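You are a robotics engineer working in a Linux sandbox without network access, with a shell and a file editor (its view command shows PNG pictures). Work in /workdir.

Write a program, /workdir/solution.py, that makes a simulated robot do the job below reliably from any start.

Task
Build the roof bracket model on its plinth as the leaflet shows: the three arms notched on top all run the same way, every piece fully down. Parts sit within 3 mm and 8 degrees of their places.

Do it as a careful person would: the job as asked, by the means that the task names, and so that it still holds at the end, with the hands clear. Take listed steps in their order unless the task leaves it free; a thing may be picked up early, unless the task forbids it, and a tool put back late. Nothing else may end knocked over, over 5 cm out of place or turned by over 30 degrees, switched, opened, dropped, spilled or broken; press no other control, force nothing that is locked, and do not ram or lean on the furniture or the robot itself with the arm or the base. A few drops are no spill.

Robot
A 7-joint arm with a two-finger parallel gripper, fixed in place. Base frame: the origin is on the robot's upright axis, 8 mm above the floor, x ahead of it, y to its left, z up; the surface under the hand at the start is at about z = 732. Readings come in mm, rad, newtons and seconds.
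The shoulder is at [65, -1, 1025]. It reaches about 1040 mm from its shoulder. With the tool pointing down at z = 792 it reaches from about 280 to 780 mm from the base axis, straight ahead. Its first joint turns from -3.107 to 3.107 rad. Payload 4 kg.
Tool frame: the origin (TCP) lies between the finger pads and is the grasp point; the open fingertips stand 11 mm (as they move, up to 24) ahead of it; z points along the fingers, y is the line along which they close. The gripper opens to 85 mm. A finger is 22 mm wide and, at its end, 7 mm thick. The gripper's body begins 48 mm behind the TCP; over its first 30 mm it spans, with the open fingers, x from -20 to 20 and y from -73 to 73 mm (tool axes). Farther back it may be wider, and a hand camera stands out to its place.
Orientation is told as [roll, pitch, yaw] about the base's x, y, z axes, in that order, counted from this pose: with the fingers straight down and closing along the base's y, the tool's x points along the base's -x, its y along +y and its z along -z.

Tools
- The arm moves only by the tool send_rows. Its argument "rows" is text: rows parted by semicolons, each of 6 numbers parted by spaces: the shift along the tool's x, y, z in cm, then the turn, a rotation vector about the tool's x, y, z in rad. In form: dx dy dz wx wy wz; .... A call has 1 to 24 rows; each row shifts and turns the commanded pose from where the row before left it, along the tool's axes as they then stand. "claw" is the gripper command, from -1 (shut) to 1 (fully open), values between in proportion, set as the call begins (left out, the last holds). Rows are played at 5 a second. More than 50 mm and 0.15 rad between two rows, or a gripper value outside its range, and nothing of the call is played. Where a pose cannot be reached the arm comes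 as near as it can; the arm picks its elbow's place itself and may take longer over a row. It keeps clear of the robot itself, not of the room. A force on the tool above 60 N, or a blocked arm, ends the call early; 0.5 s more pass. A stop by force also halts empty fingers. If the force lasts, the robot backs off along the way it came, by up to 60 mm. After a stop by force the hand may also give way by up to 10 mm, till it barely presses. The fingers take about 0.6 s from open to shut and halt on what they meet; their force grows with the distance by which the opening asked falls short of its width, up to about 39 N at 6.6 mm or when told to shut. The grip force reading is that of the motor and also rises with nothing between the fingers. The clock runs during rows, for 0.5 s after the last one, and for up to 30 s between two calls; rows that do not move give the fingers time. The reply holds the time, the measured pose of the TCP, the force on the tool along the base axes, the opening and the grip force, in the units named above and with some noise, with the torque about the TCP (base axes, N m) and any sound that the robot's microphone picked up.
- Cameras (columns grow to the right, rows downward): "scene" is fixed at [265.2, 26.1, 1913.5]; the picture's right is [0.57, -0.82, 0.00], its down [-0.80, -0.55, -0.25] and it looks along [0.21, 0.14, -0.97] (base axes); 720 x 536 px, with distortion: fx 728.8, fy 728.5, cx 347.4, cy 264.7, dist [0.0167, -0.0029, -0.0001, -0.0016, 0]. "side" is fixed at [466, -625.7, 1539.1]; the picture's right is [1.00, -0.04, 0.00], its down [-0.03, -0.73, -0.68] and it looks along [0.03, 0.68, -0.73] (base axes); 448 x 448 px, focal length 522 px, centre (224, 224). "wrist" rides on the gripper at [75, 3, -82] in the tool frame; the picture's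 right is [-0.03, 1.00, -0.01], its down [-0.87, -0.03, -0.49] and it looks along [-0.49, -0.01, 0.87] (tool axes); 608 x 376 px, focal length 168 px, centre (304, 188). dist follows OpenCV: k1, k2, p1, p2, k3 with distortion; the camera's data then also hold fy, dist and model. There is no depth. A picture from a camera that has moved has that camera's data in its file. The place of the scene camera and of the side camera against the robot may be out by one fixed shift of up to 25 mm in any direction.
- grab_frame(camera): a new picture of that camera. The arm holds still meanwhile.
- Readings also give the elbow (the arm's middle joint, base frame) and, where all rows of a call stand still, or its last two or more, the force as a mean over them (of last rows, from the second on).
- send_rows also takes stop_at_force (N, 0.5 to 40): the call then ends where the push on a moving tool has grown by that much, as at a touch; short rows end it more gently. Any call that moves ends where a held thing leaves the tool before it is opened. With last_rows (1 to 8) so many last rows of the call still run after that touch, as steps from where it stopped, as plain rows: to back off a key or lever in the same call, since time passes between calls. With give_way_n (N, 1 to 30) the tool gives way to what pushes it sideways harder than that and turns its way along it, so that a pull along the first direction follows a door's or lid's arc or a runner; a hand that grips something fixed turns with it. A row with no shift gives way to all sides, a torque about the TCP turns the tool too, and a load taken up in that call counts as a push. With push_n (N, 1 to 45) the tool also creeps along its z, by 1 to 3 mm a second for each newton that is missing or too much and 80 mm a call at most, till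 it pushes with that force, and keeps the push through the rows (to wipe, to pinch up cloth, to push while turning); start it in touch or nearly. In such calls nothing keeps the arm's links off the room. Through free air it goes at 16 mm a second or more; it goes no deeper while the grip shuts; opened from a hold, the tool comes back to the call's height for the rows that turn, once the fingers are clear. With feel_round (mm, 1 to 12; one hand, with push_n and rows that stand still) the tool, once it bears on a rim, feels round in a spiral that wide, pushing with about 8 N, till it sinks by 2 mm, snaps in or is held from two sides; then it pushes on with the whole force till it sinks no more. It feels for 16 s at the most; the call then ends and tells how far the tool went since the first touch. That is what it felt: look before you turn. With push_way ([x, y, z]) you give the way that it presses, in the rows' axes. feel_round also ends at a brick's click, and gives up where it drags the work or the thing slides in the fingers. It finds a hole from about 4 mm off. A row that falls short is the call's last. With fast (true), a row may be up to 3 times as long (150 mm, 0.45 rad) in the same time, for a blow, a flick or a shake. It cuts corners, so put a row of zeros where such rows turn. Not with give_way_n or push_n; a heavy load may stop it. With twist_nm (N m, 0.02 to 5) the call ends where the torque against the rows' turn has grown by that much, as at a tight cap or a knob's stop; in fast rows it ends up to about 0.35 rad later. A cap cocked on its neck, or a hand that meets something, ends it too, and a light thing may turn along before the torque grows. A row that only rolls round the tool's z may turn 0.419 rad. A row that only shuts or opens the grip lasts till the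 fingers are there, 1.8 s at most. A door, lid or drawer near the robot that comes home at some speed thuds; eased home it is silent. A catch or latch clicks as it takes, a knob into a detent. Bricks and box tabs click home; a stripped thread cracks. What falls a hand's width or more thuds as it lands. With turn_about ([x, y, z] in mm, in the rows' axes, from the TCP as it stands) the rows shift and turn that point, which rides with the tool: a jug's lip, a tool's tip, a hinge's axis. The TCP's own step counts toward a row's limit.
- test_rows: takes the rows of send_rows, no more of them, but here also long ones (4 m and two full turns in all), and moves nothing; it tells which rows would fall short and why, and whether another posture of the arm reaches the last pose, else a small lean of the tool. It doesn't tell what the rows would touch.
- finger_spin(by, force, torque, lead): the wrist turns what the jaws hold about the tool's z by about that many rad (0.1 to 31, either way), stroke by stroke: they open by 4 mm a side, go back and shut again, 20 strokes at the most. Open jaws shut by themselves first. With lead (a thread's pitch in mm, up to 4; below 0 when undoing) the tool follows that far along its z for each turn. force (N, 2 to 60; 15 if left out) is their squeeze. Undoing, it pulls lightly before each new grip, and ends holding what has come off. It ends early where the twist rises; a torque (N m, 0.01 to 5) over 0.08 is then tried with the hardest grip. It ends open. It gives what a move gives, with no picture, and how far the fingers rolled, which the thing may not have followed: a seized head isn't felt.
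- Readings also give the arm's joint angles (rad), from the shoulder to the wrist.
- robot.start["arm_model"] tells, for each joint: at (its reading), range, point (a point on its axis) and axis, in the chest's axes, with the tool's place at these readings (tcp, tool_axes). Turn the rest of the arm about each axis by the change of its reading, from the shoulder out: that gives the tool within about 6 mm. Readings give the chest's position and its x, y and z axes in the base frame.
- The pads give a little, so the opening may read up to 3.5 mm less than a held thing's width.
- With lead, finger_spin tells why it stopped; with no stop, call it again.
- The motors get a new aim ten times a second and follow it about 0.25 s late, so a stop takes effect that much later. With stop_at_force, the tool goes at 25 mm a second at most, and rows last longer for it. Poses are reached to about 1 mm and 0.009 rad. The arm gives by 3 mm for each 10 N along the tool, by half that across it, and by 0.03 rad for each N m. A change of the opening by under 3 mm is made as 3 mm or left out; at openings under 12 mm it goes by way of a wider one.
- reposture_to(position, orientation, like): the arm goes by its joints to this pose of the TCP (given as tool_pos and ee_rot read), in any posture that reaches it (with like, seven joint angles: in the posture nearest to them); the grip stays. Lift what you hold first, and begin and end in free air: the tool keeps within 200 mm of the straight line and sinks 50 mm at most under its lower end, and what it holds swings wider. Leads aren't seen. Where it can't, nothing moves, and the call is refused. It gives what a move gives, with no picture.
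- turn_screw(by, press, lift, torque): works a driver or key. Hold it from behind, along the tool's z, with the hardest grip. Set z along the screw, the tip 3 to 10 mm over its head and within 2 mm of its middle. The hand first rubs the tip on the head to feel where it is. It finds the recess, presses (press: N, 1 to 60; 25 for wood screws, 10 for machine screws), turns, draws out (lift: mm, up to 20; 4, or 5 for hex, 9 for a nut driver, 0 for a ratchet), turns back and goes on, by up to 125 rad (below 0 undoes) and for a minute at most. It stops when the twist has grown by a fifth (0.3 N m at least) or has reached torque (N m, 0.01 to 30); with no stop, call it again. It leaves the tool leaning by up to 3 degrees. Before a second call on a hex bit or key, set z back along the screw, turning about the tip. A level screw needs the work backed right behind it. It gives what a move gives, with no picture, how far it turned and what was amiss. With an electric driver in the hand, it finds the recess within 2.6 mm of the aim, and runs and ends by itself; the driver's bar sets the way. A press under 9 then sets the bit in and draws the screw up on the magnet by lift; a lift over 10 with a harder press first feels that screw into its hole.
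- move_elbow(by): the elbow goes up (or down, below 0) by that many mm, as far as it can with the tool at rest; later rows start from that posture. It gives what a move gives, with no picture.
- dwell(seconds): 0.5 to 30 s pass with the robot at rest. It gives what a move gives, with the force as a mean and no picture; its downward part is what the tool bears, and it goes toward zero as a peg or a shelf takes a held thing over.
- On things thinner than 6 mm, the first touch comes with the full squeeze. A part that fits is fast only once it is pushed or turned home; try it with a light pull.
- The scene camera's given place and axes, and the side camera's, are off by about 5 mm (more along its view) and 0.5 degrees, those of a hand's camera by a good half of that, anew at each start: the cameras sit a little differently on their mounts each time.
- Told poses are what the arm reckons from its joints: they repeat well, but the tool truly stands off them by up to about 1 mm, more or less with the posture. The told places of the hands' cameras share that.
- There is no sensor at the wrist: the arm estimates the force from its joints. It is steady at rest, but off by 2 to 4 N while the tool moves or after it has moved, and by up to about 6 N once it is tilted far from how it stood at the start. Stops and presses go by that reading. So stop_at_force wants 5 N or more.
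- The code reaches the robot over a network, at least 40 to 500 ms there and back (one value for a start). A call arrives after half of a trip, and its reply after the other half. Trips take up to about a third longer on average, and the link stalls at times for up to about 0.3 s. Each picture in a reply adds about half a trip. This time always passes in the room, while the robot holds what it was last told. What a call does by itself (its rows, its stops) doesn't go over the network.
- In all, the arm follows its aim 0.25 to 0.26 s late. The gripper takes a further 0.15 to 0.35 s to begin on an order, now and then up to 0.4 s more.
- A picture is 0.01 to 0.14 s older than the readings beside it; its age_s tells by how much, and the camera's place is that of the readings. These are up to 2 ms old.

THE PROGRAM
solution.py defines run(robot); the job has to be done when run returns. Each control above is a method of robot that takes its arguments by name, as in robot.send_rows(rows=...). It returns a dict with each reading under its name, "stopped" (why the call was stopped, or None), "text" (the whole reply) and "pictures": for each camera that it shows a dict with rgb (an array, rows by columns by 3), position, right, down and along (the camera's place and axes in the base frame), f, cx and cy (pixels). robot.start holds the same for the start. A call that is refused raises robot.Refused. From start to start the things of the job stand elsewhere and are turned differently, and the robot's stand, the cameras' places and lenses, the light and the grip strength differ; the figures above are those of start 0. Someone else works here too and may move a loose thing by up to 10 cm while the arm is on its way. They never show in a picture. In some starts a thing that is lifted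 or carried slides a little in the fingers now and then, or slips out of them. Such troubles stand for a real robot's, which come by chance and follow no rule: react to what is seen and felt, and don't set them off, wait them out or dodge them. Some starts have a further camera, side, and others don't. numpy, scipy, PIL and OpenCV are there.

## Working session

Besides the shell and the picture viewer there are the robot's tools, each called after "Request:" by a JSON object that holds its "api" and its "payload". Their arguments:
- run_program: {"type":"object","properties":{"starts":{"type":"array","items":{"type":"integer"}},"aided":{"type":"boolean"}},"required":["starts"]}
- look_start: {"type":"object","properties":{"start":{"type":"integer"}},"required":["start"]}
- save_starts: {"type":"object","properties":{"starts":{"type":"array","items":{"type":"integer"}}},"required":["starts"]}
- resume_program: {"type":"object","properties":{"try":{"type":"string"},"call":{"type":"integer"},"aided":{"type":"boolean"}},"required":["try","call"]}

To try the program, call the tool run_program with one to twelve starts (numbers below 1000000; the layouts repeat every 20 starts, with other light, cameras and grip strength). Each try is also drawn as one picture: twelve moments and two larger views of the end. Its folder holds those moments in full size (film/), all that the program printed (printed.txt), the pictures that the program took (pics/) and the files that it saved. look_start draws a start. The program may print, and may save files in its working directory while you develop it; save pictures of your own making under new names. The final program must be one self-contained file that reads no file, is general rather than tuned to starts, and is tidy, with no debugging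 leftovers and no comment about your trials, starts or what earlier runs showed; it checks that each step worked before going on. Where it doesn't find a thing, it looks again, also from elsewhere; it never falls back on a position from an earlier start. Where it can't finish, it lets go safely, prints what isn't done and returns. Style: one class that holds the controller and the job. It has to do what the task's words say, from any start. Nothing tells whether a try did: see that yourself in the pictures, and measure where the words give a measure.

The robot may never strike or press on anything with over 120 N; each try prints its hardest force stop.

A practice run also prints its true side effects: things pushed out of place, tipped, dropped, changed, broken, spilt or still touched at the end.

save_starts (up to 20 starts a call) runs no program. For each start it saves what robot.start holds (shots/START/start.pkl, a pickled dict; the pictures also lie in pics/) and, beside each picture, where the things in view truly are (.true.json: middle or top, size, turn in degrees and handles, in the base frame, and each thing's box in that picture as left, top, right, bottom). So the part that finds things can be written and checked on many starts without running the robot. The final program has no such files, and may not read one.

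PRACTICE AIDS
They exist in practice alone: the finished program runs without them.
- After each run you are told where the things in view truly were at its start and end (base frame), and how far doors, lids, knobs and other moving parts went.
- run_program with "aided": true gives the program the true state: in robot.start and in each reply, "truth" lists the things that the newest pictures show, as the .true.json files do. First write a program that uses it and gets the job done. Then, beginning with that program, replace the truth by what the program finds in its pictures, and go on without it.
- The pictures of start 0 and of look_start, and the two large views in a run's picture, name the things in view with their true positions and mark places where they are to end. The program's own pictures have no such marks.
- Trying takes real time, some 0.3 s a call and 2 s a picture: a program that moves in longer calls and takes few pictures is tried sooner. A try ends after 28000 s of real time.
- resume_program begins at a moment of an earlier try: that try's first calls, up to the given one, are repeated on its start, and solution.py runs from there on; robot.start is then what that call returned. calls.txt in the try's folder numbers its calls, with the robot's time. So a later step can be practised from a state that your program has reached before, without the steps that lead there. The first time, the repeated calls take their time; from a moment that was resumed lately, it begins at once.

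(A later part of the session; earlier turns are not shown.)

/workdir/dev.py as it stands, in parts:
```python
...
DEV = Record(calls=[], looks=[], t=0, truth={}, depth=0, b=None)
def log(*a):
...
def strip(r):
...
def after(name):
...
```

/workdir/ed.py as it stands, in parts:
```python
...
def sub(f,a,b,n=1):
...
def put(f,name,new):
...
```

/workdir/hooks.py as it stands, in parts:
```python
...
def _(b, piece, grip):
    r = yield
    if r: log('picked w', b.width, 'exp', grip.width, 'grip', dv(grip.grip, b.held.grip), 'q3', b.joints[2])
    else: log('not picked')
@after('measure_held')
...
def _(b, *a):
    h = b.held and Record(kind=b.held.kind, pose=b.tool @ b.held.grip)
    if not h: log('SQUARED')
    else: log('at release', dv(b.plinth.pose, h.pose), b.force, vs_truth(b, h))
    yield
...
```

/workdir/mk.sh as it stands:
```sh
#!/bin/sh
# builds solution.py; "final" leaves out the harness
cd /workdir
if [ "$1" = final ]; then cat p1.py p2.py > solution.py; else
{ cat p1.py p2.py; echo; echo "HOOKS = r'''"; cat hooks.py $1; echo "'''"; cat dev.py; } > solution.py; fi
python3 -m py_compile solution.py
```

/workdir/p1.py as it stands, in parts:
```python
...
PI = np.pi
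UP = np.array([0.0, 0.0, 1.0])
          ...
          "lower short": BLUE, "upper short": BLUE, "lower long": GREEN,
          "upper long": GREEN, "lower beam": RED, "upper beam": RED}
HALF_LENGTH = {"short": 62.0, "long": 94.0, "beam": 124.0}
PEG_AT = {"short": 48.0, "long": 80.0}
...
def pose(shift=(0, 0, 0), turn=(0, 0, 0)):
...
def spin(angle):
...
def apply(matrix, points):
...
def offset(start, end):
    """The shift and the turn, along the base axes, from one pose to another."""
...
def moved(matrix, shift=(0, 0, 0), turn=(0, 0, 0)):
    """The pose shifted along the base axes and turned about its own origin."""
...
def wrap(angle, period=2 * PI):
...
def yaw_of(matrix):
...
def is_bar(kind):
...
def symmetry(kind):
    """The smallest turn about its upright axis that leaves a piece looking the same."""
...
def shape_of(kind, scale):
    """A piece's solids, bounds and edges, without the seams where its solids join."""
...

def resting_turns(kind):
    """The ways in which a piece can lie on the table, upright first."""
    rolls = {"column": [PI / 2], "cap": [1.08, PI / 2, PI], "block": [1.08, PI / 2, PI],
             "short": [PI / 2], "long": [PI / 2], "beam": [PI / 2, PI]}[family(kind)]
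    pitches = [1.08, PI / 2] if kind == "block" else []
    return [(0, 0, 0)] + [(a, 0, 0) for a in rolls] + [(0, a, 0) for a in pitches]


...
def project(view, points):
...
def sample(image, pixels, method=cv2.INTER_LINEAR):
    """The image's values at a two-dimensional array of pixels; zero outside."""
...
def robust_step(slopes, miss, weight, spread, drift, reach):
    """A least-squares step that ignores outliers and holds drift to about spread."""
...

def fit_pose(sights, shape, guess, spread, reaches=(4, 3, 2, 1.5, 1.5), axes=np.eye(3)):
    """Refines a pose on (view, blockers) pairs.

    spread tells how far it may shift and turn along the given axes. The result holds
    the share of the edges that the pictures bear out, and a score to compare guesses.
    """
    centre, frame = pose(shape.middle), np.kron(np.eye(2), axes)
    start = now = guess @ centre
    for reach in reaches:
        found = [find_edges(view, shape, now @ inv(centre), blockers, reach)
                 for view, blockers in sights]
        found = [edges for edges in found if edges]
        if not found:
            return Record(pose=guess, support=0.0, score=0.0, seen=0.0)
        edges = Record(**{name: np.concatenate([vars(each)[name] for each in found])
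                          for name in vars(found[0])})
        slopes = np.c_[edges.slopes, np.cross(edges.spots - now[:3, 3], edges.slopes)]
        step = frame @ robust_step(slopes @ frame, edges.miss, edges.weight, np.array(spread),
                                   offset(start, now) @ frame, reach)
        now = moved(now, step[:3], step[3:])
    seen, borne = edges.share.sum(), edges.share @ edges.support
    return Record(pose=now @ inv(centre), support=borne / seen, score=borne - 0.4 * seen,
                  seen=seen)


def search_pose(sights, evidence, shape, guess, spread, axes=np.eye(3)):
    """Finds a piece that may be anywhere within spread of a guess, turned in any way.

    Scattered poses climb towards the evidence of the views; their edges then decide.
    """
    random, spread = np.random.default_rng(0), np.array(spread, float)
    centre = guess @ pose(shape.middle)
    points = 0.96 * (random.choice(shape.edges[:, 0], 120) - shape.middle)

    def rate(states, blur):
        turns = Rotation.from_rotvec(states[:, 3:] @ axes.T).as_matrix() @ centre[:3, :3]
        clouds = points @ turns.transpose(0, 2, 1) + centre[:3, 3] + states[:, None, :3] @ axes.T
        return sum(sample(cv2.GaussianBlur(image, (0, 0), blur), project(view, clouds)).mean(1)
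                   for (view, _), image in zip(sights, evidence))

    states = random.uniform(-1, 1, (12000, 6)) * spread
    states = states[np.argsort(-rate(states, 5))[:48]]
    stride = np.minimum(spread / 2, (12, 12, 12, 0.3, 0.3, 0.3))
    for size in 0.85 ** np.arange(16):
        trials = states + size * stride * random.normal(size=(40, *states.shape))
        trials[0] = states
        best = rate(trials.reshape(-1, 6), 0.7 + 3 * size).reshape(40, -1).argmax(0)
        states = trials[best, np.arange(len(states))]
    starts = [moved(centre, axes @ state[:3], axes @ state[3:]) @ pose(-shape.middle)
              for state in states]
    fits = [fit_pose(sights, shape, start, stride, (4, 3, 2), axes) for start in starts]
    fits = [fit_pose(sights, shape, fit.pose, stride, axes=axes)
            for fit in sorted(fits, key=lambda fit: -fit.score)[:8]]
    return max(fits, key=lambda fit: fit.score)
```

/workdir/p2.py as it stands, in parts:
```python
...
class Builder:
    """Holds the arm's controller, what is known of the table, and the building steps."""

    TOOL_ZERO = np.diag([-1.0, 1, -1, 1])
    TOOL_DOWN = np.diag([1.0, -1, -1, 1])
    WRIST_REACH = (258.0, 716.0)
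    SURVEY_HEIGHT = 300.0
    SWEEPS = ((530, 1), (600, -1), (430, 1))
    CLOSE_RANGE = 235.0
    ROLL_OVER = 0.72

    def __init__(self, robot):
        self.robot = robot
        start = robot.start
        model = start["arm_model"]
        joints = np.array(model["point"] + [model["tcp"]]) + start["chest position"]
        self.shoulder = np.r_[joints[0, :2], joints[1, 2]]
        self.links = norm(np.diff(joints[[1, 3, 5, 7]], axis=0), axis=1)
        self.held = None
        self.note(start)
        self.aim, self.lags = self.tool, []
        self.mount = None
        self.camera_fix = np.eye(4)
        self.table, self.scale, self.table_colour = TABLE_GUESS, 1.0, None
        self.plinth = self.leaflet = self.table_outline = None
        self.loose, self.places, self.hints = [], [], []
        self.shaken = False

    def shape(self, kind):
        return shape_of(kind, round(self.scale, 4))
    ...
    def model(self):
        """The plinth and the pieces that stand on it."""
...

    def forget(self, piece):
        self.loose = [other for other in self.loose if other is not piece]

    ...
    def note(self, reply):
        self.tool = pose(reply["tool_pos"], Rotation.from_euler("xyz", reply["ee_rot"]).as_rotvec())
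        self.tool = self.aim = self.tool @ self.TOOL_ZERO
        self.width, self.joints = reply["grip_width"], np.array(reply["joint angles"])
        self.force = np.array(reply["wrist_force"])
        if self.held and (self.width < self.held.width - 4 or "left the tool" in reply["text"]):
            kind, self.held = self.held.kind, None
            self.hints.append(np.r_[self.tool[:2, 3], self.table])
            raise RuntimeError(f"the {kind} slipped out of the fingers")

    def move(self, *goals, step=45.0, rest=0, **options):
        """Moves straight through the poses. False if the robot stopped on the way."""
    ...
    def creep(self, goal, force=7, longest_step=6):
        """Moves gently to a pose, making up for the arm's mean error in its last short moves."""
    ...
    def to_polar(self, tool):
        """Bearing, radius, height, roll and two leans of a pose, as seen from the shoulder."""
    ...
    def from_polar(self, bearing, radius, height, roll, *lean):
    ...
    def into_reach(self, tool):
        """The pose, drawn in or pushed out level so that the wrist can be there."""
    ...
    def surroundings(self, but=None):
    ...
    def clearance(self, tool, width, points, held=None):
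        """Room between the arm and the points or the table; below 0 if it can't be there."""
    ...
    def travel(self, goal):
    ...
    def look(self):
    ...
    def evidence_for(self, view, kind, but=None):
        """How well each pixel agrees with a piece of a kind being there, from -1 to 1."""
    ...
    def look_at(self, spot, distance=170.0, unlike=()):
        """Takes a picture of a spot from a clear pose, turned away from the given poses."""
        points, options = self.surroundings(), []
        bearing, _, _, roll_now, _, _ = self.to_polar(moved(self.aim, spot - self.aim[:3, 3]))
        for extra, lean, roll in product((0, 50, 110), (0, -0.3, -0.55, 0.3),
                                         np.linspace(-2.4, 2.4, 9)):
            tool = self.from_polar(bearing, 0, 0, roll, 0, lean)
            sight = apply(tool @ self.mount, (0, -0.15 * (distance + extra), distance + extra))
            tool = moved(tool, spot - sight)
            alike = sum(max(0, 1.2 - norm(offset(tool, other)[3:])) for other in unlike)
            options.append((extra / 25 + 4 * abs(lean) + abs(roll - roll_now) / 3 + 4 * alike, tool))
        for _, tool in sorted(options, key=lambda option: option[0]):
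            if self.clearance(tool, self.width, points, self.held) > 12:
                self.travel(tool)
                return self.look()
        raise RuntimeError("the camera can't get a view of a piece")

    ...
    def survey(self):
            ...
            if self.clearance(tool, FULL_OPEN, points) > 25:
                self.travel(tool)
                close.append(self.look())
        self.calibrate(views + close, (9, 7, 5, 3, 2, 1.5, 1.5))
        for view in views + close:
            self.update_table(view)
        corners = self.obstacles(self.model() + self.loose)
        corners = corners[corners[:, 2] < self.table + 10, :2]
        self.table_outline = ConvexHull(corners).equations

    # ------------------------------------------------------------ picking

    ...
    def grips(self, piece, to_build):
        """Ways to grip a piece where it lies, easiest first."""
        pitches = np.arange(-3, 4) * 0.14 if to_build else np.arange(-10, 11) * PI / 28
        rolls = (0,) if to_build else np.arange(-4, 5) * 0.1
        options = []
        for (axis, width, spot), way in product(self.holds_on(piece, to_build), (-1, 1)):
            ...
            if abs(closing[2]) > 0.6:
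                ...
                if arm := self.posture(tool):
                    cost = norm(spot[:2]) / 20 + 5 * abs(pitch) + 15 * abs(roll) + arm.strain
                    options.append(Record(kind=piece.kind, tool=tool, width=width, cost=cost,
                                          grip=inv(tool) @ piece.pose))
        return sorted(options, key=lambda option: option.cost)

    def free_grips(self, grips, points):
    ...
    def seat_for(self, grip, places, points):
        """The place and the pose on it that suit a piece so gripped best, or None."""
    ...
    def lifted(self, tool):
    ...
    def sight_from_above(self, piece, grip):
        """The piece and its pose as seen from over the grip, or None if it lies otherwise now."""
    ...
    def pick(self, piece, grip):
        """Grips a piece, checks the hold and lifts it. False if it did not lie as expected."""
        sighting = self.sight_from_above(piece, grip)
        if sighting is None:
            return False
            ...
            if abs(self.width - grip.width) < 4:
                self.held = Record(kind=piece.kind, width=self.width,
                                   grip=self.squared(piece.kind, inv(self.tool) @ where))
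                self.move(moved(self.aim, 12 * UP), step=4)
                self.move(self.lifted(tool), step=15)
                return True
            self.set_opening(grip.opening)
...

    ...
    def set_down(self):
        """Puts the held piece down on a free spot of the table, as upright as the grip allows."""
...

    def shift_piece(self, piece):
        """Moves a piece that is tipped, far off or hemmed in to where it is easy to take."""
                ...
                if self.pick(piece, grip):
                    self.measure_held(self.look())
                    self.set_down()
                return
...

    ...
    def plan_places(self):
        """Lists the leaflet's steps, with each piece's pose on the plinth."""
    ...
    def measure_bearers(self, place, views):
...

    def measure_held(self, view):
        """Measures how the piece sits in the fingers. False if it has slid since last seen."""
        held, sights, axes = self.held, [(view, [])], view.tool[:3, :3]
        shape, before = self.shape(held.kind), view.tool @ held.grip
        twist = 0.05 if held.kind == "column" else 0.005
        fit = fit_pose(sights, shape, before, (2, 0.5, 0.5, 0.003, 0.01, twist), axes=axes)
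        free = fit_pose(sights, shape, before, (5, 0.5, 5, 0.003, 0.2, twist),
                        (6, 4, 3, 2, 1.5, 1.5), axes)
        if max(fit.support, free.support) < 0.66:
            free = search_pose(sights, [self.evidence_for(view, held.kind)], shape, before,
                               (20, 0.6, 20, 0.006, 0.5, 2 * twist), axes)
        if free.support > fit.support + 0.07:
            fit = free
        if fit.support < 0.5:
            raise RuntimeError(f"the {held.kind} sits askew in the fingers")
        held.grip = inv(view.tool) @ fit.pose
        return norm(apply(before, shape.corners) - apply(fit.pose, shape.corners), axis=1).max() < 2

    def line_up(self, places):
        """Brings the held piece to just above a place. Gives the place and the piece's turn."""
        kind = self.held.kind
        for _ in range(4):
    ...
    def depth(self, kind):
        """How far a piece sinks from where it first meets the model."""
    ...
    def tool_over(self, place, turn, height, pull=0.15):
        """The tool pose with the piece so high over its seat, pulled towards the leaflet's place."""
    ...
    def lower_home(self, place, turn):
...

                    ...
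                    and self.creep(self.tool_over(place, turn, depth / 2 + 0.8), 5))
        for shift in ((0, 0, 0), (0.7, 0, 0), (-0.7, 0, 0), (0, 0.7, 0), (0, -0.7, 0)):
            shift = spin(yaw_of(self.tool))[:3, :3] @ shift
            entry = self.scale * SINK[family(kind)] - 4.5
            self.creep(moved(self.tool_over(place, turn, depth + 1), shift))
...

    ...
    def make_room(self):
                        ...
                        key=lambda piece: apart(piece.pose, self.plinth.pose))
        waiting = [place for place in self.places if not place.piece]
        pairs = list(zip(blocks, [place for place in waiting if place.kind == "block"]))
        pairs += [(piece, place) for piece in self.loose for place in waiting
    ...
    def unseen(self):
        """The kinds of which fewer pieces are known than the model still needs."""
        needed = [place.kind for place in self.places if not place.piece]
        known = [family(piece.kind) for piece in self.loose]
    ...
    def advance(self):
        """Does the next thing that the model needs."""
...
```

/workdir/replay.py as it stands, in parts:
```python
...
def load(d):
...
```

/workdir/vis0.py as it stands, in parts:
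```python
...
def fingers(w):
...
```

View /workdir/v/a.png

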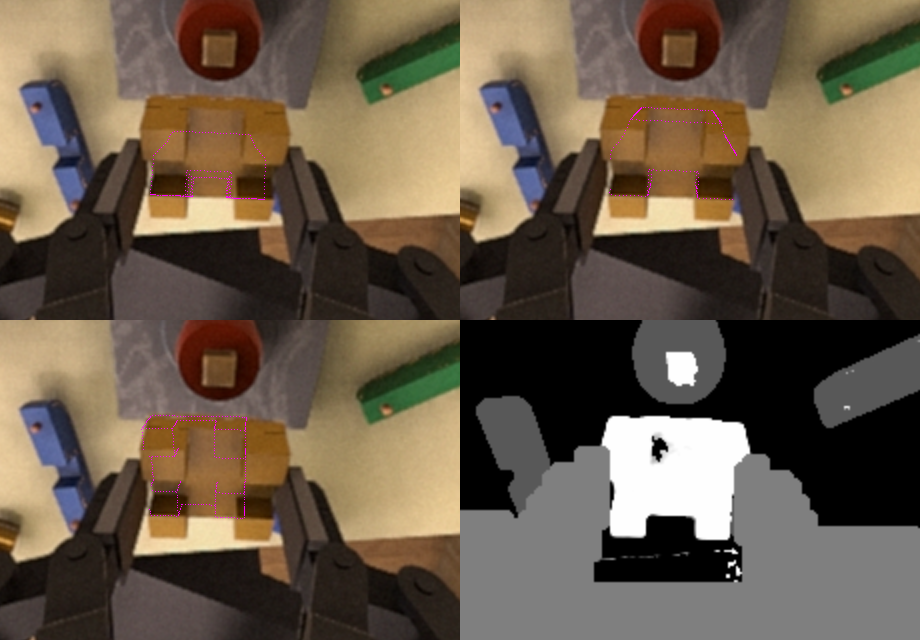

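```bash
cd /workdir && python3 - <<'E'
from ed import *
sub('p1.py','''        return sum(sample(cv2.GaussianBlur(image, (0, 0), blur), project(view, clouds)).mean(1)
                   for (view, _), image in zip(sights, evidence))
''','''        total = 0
        for (view, _), image in zip(sights, evidence):
            pixels = project(view, clouds)
            u, v = (pixels - pixels.mean(1, keepdims=True)).T
            extent = abs((u * u).mean(0) * (v * v).mean(0) - (u * v).mean(0) ** 2) ** 0.25
            total += extent * sample(cv2.GaussianBlur(image, (0, 0), blur), pixels).mean(1)
        return total
''')
sub('p1.py','''        trials[0] = states
''','''        trials[0] = states
        trials = np.where(spread < PI, np.clip(trials, -spread, spread), trials)
        trials[..., :3] = np.clip(trials[..., :3], -spread[:3], spread[:3])
''')
sub('p1.py','''        trials = states + size * stride * random.normal(size=(40, *states.shape))
        trials[0] = states
        trials = np.where(spread < PI, np.clip(trials, -spread, spread), trials)
        trials[..., :3] = np.clip(trials[..., :3], -spread[:3], spread[:3])
''','''        trials = states + size * stride * random.normal(size=(40, *states.shape))
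        trials = np.concatenate([[states], np.clip(trials[1:], -spread, spread)])
''')
E
python3 /tmp/a.py
```

```text
0.7939289253286537 192.19127788154668 [-0.01 2.67 -18.62 | 8.32 0.19 0.25]
0.7953056256264703 192.2144835256584 [-0.02 2.68 -18.61 | 8.33 0.22 0.17]
0.794524796394331 191.42417719188137 [-0.06 2.70 -18.60 | 8.34 0.28 0.15]
```

View /workdir/v/a.png

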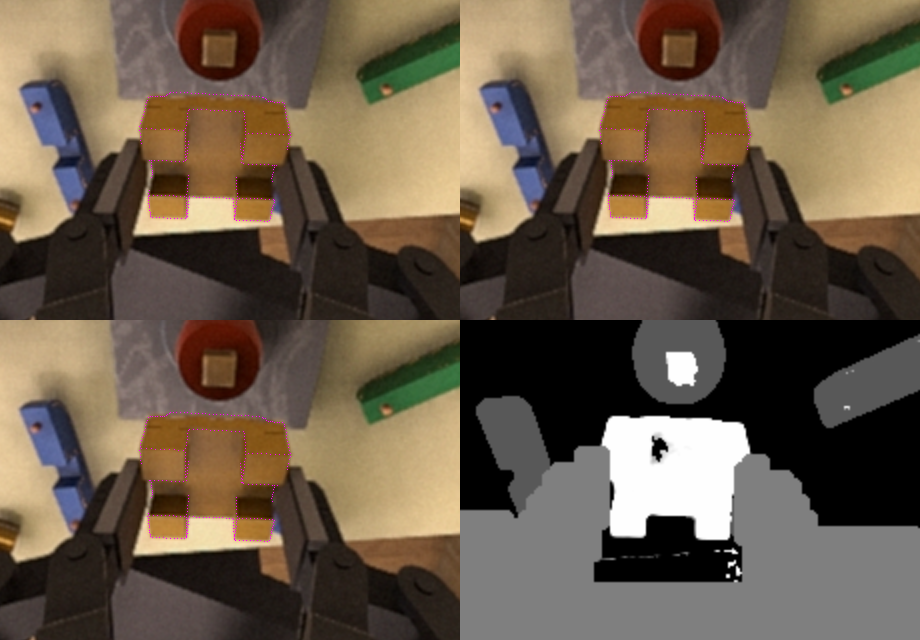

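```bash
cd /workdir && python3 - <<'E'
from replay import *
d,rec=load('016_start2')
T=[r['truth'] for n,k,r in rec['calls'] if not isinstance(r,str) and r.get('truth')]
for t in T[-1]:print(t)
print(rec['calls'][-1][0], [len(t) for t in T[-12:]])
E
cat runs/016_start2/printed.txt | head
```

```text
{'name': 'stone plinth', 'centre': [474.0, 36.0, 757.0], 'size': [146.0, 146.0, 44.0], 'yaw': 118.0, 'tilt': 0, 'foot_top_z': [735.0, 779.0]}
{'name': 'model column', 'centre': [474.0, 35.0, 802.0], 'size': [46.0, 46.0, 68.0], 'yaw': -152.0, 'tilt': 0, 'foot_top_z': [768.0, 836.0]}
{'name': 'large cap block', 'centre': [474.0, 36.0, 842.0], 'size': [56.0, 56.0, 33.0], 'yaw': -62.0, 'tilt': 0, 'foot_top_z': [826.0, 859.0]}
{'name': 'lower short arm', 'centre': [474.0, 36.0, 865.0], 'size': [129.0, 21.0, 36.0], 'yaw': -152.0, 'tilt': 0, 'foot_top_z': [846.0, 883.0]}
{'name': 'upper short arm', 'centre': [474.0, 36.0, 865.0], 'size': [129.0, 21.0, 36.0], 'yaw': 118.0, 'tilt': 0, 'foot_top_z': [846.0, 883.0]}
{'name': 'small bearing block', 'centre': [450.0, 81.0, 887.0], 'size': [33.0, 33.0, 23.0], 'yaw': 117.0, 'tilt': 0, 'foot_top_z': [876.0, 898.0]}
{'name': 'small bearing block', 'centre': [497.0, -8.0, 887.0], 'size': [33.0, 33.0, 23.0], 'yaw': 117.0, 'tilt': 0, 'foot_top_z': [876.0, 898.0]}
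{'name': 'small bearing block', 'centre': [400.0, -2.0, 930.0], 'size': [33.0, 33.0, 23.0], 'yaw': 27.0, 'tilt': 0, 'foot_top_z': [918.0, 941.0]}
{'name': 'small bearing block', 'centre': [547.0, 75.0, 930.0], 'size': [33.0, 33.0, 23.0], 'yaw': -153.0, 'tilt': 0, 'foot_top_z': [918.0, 941.0]}
{'name': 'lower long arm', 'centre': [474.0, 37.0, 907.0], 'size': [196.0, 21.0, 36.0], 'yaw': -152.0, 'tilt': 0, 'foot_top_z': [889.0, 925.0]}
{'name': 'upper long arm', 'centre': [473.0, 37.0, 907.0], 'size': [196.0, 21.0, 36.0], 'yaw': -62.0, 'tilt': 0, 'foot_top_z': [889.0, 925.0]}
{'name': 'small bearing block', 'centre': [511.0, -37.0, 930.0], 'size': [33.0, 33.0, 23.0], 'yaw': 118.0, 'tilt': 0, 'foot_top_z': [918.0, 941.0]}
{'name': 'small bearing block', 'centre': [518.0, 60.0, 887.0], 'size': [33.0, 33.0, 23.0], 'yaw': 28.0, 'tilt': 0, 'foot_top_z': [876.0, 898.0]}
{'name': 'small bearing block', 'centre': [430.0, 13.0, 887.0], 'size': [33.0, 33.0, 23.0], 'yaw': -152.0, 'tilt': 0, 'foot_top_z': [876.0, 898.0]}
{'name': 'small bearing block', 'centre': [434.0, 111.0, 930.0], 'size': [33.0, 33.0, 23.0], 'yaw': 118.0, 'tilt': 0, 'foot_top_z': [918.0, 941.0]}
{'name': 'lower roof beam', 'centre': [473.0, 36.0, 946.0], 'size': [258.0, 21.0, 29.0], 'yaw': 28.0, 'tilt': 0, 'foot_top_z': [932.0, 961.0]}
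grab_frame [16, 16, 16, 16, 16, 16, 16, 16, 16, 16, 16, 16]
Setback: the upper short does not go down.
Setback: the upper short does not go down.
Setback: the upper short does not go down.
Missing: []
```

```bash
cd /workdir && cat > score.py <<'E'
# python3 score.py RUNPREFIX : final truth against the places
import sys,glob,re
from replay import *
exec(open('p1.py').read())
NAMES={'model column':'column','large cap block':'cap','small bearing block':'block','lower short arm':'lower short','upper short arm':'upper short','lower long arm':'lower long','upper long arm':'upper long','lower roof beam':'lower beam','upper roof beam':'upper beam'}
for d in sorted(glob.glob(f'runs/{sys.argv[1]}*'),key=lambda d:(d[:8],int(d.split('start')[1]))):
    try:d,rec=load(d)
    except Exception as e:print(d,'no rec',e);continue
    S=rec['looks'][-1]['after'];s=S['scale'];log=open(d+'/log.txt').read()
    R=[r for n,k,r in rec['calls'] if not isinstance(r,str)];T=[r['truth'] for r in R if r.get('truth')]
    out=f"{d[5:]} t{max(r.get('t',0) for r in R):.0f} c{len(R)} n{len(S['model'])-1}"
    if T and S['model']:
        T=T[-1];P=S['model'][0]['pose'].copy();pl=[t for t in T if 'plinth' in t['name']]
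        if pl:P[:2,3]=np.clip(P[:2,3],np.array(pl[0]['centre'][:2])-.5,np.array(pl[0]['centre'][:2])+.5)
        places=[('column',0,0,32),('cap',0,0,87)];z=107
        for tier in HALF_LENGTH:
            places+=[('lower '+tier,0,0,z),('upper '+tier,PI/2,0,z)]
            if tier in PEG_AT:z+=28;places+=[('block',i*PI/2,PEG_AT[tier],z) for i in range(4)];z+=13
        E=[]
        for k,y,o,z in places[:-1]:
            Q=P@spin(y)@pose(s*np.array([o,0,z]));c=apply(Q,shape_of(k,round(s,4)).middle)
            C=[t for t in T if NAMES.get(t['name'])==k]
            if not C:E.append((k,99,99,99,99));continue
            t=min(C,key=lambda t:norm(t['centre']-c));e=t['centre']-c
            E.append((k,norm(e[:2]),e[2],abs(np.degrees(wrap(np.radians(t['yaw'])-yaw_of(Q),symmetry(k)))),t['tilt']))
        w=[max(E,key=lambda e:abs(e[i])) for i in(1,2,3,4)]
        ok=all(np.hypot(e[1],e[2])<3.3 and e[3]<8 and e[4]<4 for e in E) and len(S['model'])==17
        out+=f" {'OK ' if ok else 'BAD'} xy {w[0][1]:.1f}({w[0][0]}) z {w[1][2]:.1f} yaw {w[2][3]:.1f}({w[2][0]}) tilt {w[3][4]}"
    if len(S['model'])==17:
        o=offset(S['model'][0]['pose']@spin(PI/2)@pose((0,0,189*s)),S['model'][-1]['pose']);out+=f" top {norm(o[:2]):.1f}/{o[2]:.1f}"
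    out+=' |'+''.join(f' {k}{log.count(k)}' for k in('SLID','CATCH','SQUARED','not picked','shift_piece ','search','fallen','REFUSED','Traceback') if k in log)
    print(out,[l[9:].strip('.\n').replace('the ','') for l in open(d+'/printed.txt') if l.startswith('Setback')][:7] or '')
E
python3 score.py 016; python3 score.py 012
```

```text
016_start1 t966 c518 n16 OK  xy 1.8(block) z -0.5 yaw 2.1(column) tilt 0 top 0.1/0.1 | SLID2 shift_piece 2 ['block slipped out of fingers', 'block slipped out of fingers']
016_start2 t1078 c710 n16 OK  xy 2.1(block) z 1.6 yaw 0.5(block) tilt 0 top 0.7/0.1 | SLID4 not picked2 shift_piece 1 ['upper short does not go down', 'upper short does not go down', 'upper short does not go down']
016_start4 t810 c489 n16 OK  xy 1.5(block) z 1.0 yaw 0.9(column) tilt 0 top 0.5/0.1 | SLID4 not picked1 search1 ['cap sits askew in fingers']
012_start0 t940 c545 n16 BAD xy 14.7(block) z 1.3 yaw 0.1(column) tilt 0 top 1.3/0.0 | not picked7 shift_piece 2 search7 ['block stuck 4 mm above its seat', 'block stuck 3 mm above its seat', 'block stuck 3 mm above its seat']
```

```bash
cd /workdir
python3 - <<'E'
from ed import *
f='p2.py'
sub(f,'''        self.shaken = False

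''','''        self.shaken, self.stalls = False, 0
        self.random = np.random.default_rng(0)

''')
sub(f,'''    def forget(self, piece):''','''    def whim(self):
        """A random cost that varies the choices more, the longer the work has not got on."""
        return self.random.uniform(0, min(max(self.stalls - 2, 0), 4))

    def forget(self, piece):''')
sub(f,'''                    cost = norm(spot[:2]) / 20 + 5 * abs(pitch) + 15 * abs(roll) + arm.strain
                    options.append(Record(kind=piece.kind, tool=tool, width=width, cost=cost,
                                          grip=inv(tool) @ piece.pose))
        return sorted(options, key=lambda option: option.cost)
''','''                    grip = inv(tool) @ piece.pose
                    cost = norm(spot[:2]) / 20 + 5 * abs(pitch) + 15 * abs(roll) + arm.strain
                    if to_build and is_bar(piece.kind):
                        end = apply(grip, self.shape(piece.kind).corners)[:, 0].max()
                        cost += abs(end - self.mount[0, 3] - 8) / 20
                    options.append(Record(kind=piece.kind, tool=tool, width=width, grip=grip,
                                          cost=cost + self.whim()))
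        return sorted(options, key=lambda option: option.cost)
''')
sub(f,'''"""Ways to grip a piece where it lies, easiest first."""''','''"""Ways to grip a piece, easiest first; an arm's end is best seen under the camera."""''')
sub(f,'''            options.append((extra / 25 + 4 * abs(lean) + abs(roll - roll_now) / 3 + 4 * alike, tool))
''','''            cost = extra / 25 + 4 * abs(lean) + abs(roll - roll_now) / 3 + 4 * alike
            options.append((cost + self.whim(), tool))
''')
sub(f,'''                self.held = Record(kind=piece.kind, width=self.width,
''','''                self.held = Record(kind=piece.kind, width=self.width, sights=[],
''')
sub(f,'''                self.move(self.lifted(tool), step=15)
                return True''','''                self.move(self.lifted(tool), step=15, rest=1)
                self.measure_held(self.look())
                return True''')
sub(f,'''                    self.measure_held(self.look())
                    self.set_down()''','''                    self.set_down()''')
put(f,'measure_held','''
    def measure_held(self, view):
        """Measures how the piece sits in the fingers. False if it has slid since last seen."""
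        held, shape, before = self.held, self.shape(self.held.kind), self.held.grip
        sights = [(Record(**vars(view) | dict(camera=inv(view.tool) @ view.camera, tool=pose())), [])]
        twist = 0.05 if held.kind == "column" else 0.005
        firm, slack = (2, 0.5, 0.5, 0.003, 0.01, twist), (5, 0.5, 5, 0.003, 0.2, twist)
        fit = fit_pose(sights, shape, before, firm)
        free = fit_pose(sights, shape, before, slack, (6, 4, 3, 2, 1.5, 1.5))
        if max(fit.support, free.support) < 0.66:
            free = search_pose(sights, [self.evidence_for(view, held.kind)], shape, before,
                               (25, 0.6, 25, 0.006, 0.6, 2 * twist))
        if free.support > fit.support + 0.07 and free.score > fit.score:
            fit = free
        if fit.support < 0.5:
            raise RuntimeError(f"the {held.kind} sits askew in the fingers")
        steady = largest_shift(shape, before, fit.pose) < 1.7
        held.sights = held.sights * steady + sights
        held.grip = fit_pose(held.sights, shape, fit.pose, firm, (1.5, 1.5)).pose
        return steady
''')
sub('p1.py','''def resting_turns(kind):''','''def largest_shift(shape, start, end):
    return norm(apply(start, shape.corners) - apply(end, shape.corners), axis=1).max()


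def resting_turns(kind):''')
# axes no longer needed
sub('p1.py',", reaches=(4, 3, 2, 1.5, 1.5), axes=np.eye(3)):",", reaches=(4, 3, 2, 1.5, 1.5)):")
sub('p1.py','''    spread tells how far it may shift and turn along the given axes. The result holds
    the share''','''    spread tells how far it may shift and turn along each axis. The result holds
    the share''')
sub('p1.py',"    centre, frame = pose(shape.middle), np.kron(np.eye(2), axes)\n","    centre = pose(shape.middle)\n")
sub('p1.py','''        step = frame @ robust_step(slopes @ frame, edges.miss, edges.weight, np.array(spread),
                                   offset(start, now) @ frame, reach)''','''        step = robust_step(slopes, edges.miss, edges.weight, np.array(spread),
                           offset(start, now), reach)''')
sub('p1.py',"guess, spread, axes=np.eye(3)):","guess, spread):")
sub('p1.py',"states[:, 3:] @ axes.T)","states[:, 3:])")
sub('p1.py'," + states[:, None, :3] @ axes.T"," + states[:, None, :3]")
sub('p1.py','''    starts = [moved(centre, axes @ state[:3], axes @ state[3:]) @ pose(-shape.middle)
              for state in states]
    fits = [fit_pose(sights, shape, start, stride, (4, 3, 2), axes) for start in starts]
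    fits = [fit_pose(sights, shape, fit.pose, stride, axes=axes)''','''    starts = [moved(centre, state[:3], state[3:]) @ pose(-shape.middle) for state in states]
    fits = [fit_pose(sights, shape, start, stride, (4, 3, 2)) for start in starts]
    fits = [fit_pose(sights, shape, fit.pose, stride)''')
put(f,'line_up','''
    def look_past(self, place, above):
        """Pictures of a place from either side of the held piece, taken as they are asked for."""
        ahead, points = self.held.grip[0, 3], self.surroundings()
        shifts = [(ahead - 60, 32, 0), (ahead - 25, -32, 0)] if is_bar(place.kind) else [
            (-62, 0, 0), (-35, 0, 0)]
        tools = [self.into_reach(moved(above, above[:3, :3] @ shift * (1, 1, 0))) for shift in shifts]
        tools = [tool for tool in tools if self.clearance(tool, self.width, points, self.held) > 6]
        for tool in tools or [above]:
            self.travel(tool)
            yield self.look()

    def line_up(self, places):
        """Brings the held piece to just above a place. Gives the place and the piece's turn."""
        kind = self.held.kind
        for _ in range(5):
            choice = self.seat_for(self.held, places, self.surroundings())
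            if choice is None:
                break
            place, turn = choice
            high, views = self.depth(kind) + (36 if "upper" in kind else 25), []
            for view in self.look_past(place, self.tool_over(place, turn, high)):
                views.append(view)
                if not self.measure_held(view):
                    break
            else:
                self.measure_bearers(place, views)
                self.move(self.tool_over(place, turn, high), step=12)
                if all(self.creep(self.tool_over(place, turn, self.depth(kind) + gap))
                       for gap in (14, 6)):
                    views.append(self.look())
                    if self.measure_held(views[-1]):
                        self.measure_bearers(place, views)
                        return choice
                self.move(moved(self.aim, 25 * UP), step=10)
        raise RuntimeError(f"the {kind} can't be lined up as it is held")
''')
sub(f,'''        for shift in ((0, 0, 0), (0.7, 0, 0), (-0.7, 0, 0), (0, 0.7, 0), (0, -0.7, 0)):
            shift = spin(yaw_of(self.tool))[:3, :3] @ shift
''','''        for ahead, aside in self.FEEL_SHIFTS:
            shift = apply(spin(yaw_of(self.tool)), (ahead, aside, 0))
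''')
sub(f,'''    ROLL_OVER = 0.72
''','''    ROLL_OVER = 0.72
    FEEL_SHIFTS = ((0, 0), (0.8, 0), (-0.8, 0), (0.4, 0.8), (-0.4, -0.8), (1.6, 0), (-1.6, 0),
                   (-0.7, 0.8), (0.7, -0.8))
''')
put(f,'run','''
    def build(self):
        """Works on until the model is whole or a long row of attempts has brought nothing."""
        most = 0
        while self.waiting() and self.stalls < 25:
            try:
                self.advance()
            except (RuntimeError, self.robot.Refused) as trouble:
                self.shaken = True
                print(f"Setback: {trouble}.")
            self.stalls = 0 if len(self.model()) > most else self.stalls + 1
            most = max(most, len(self.model()))

    def withdraw(self):
        """Puts down what the hand still holds and takes it up and away from the model."""
        if self.held:
            self.set_down()
        bearing, radius, height, roll, *_ = self.to_polar(self.aim)
        height = max(height, self.table + 340)
        self.travel(self.into_reach(self.from_polar(bearing, min(radius, 450), height, roll)))

    def run(self):
        for stage in (self.survey, self.build, self.withdraw):
            try:
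                stage()
            except (RuntimeError, self.robot.Refused) as trouble:
                print(f"Stopped: {trouble}.")
        if self.places and not self.waiting():
            print("The model is built.")
        else:
            missing = ", ".join(place.kind for place in self.waiting())
            print(f"Not built: {missing or 'the whole model'}.")
''')
sub(f,'''        self.table_outline = ConvexHull(corners).equations
''','''        self.table_outline = ConvexHull(corners).equations
        self.plan_places()
''')
sub(f,'''    def whim(self):''','''    def waiting(self):
        return [place for place in self.places if not place.piece]

    def whim(self):''')
sub(f,"        waiting = [place for place in self.places if not place.piece]\n","        waiting = self.waiting()\n",2)
sub(f,"needed = [place.kind for place in self.places if not place.piece]","needed = [place.kind for place in self.waiting()]")
sub(f,'''        self.force = np.array(reply["wrist_force"])
''','')
sub('hooks.py'," b.force,","")
open('hooks.py','a').write('''@after('lower_home')
def _(b, place, turn):
    n = len(DEV.calls)
    r = yield
    k = sum(1 for c in DEV.calls[n:] if not isinstance(c[2], str) and c[2].get('stopped')) - (r and place.kind != 'block')
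    if k > 0: log('CATCH ' * k, place.kind)
''')
E
tail -12 p2.py; ./mk.sh
```

```text
                stage()
            except (RuntimeError, self.robot.Refused) as trouble:
                print(f"Stopped: {trouble}.")
        if self.places and not self.waiting():
            print("The model is built.")
        else:
            missing = ", ".join(place.kind for place in self.waiting())
            print(f"Not built: {missing or 'the whole model'}.")


def run(robot):
    Builder(robot).run()
```

```bash
cd /workdir && python3 - <<'E'
from ed import *
f='p2.py'
sub(f,"self.shaken, self.stalls = False, 0","self.shaken, self.misses = False, 0")
put(f,'whim','''
    def whim(self):
        """A random cost that varies the choices once attempts have failed."""
        return self.random.uniform(0, np.clip(self.misses - 1, 0, 4))
''')
put(f,'build','''
    def build(self):
        """Works on until the model is whole or a long row of attempts has brought nothing."""
        most = idle = 0
        while self.waiting() and idle < 30:
            try:
                self.advance()
            except (RuntimeError, self.robot.Refused) as trouble:
                self.shaken, self.misses = True, self.misses + 1
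                print(f"Setback: {trouble}.")
            idle += 1
            if len(self.model()) > most:
                most, idle, self.misses = len(self.model()), 0, 0
''')
sub(f,'''        sighting = self.sight_from_above(piece, grip)
''','''        self.misses += 1
        sighting = self.sight_from_above(piece, grip)
''')
sub(f,'''                self.measure_held(self.look())
                return True''','''                self.measure_held(self.look())
                self.misses -= 1
                return True''')
E
./mk.sh
```

```text
(no output)
```

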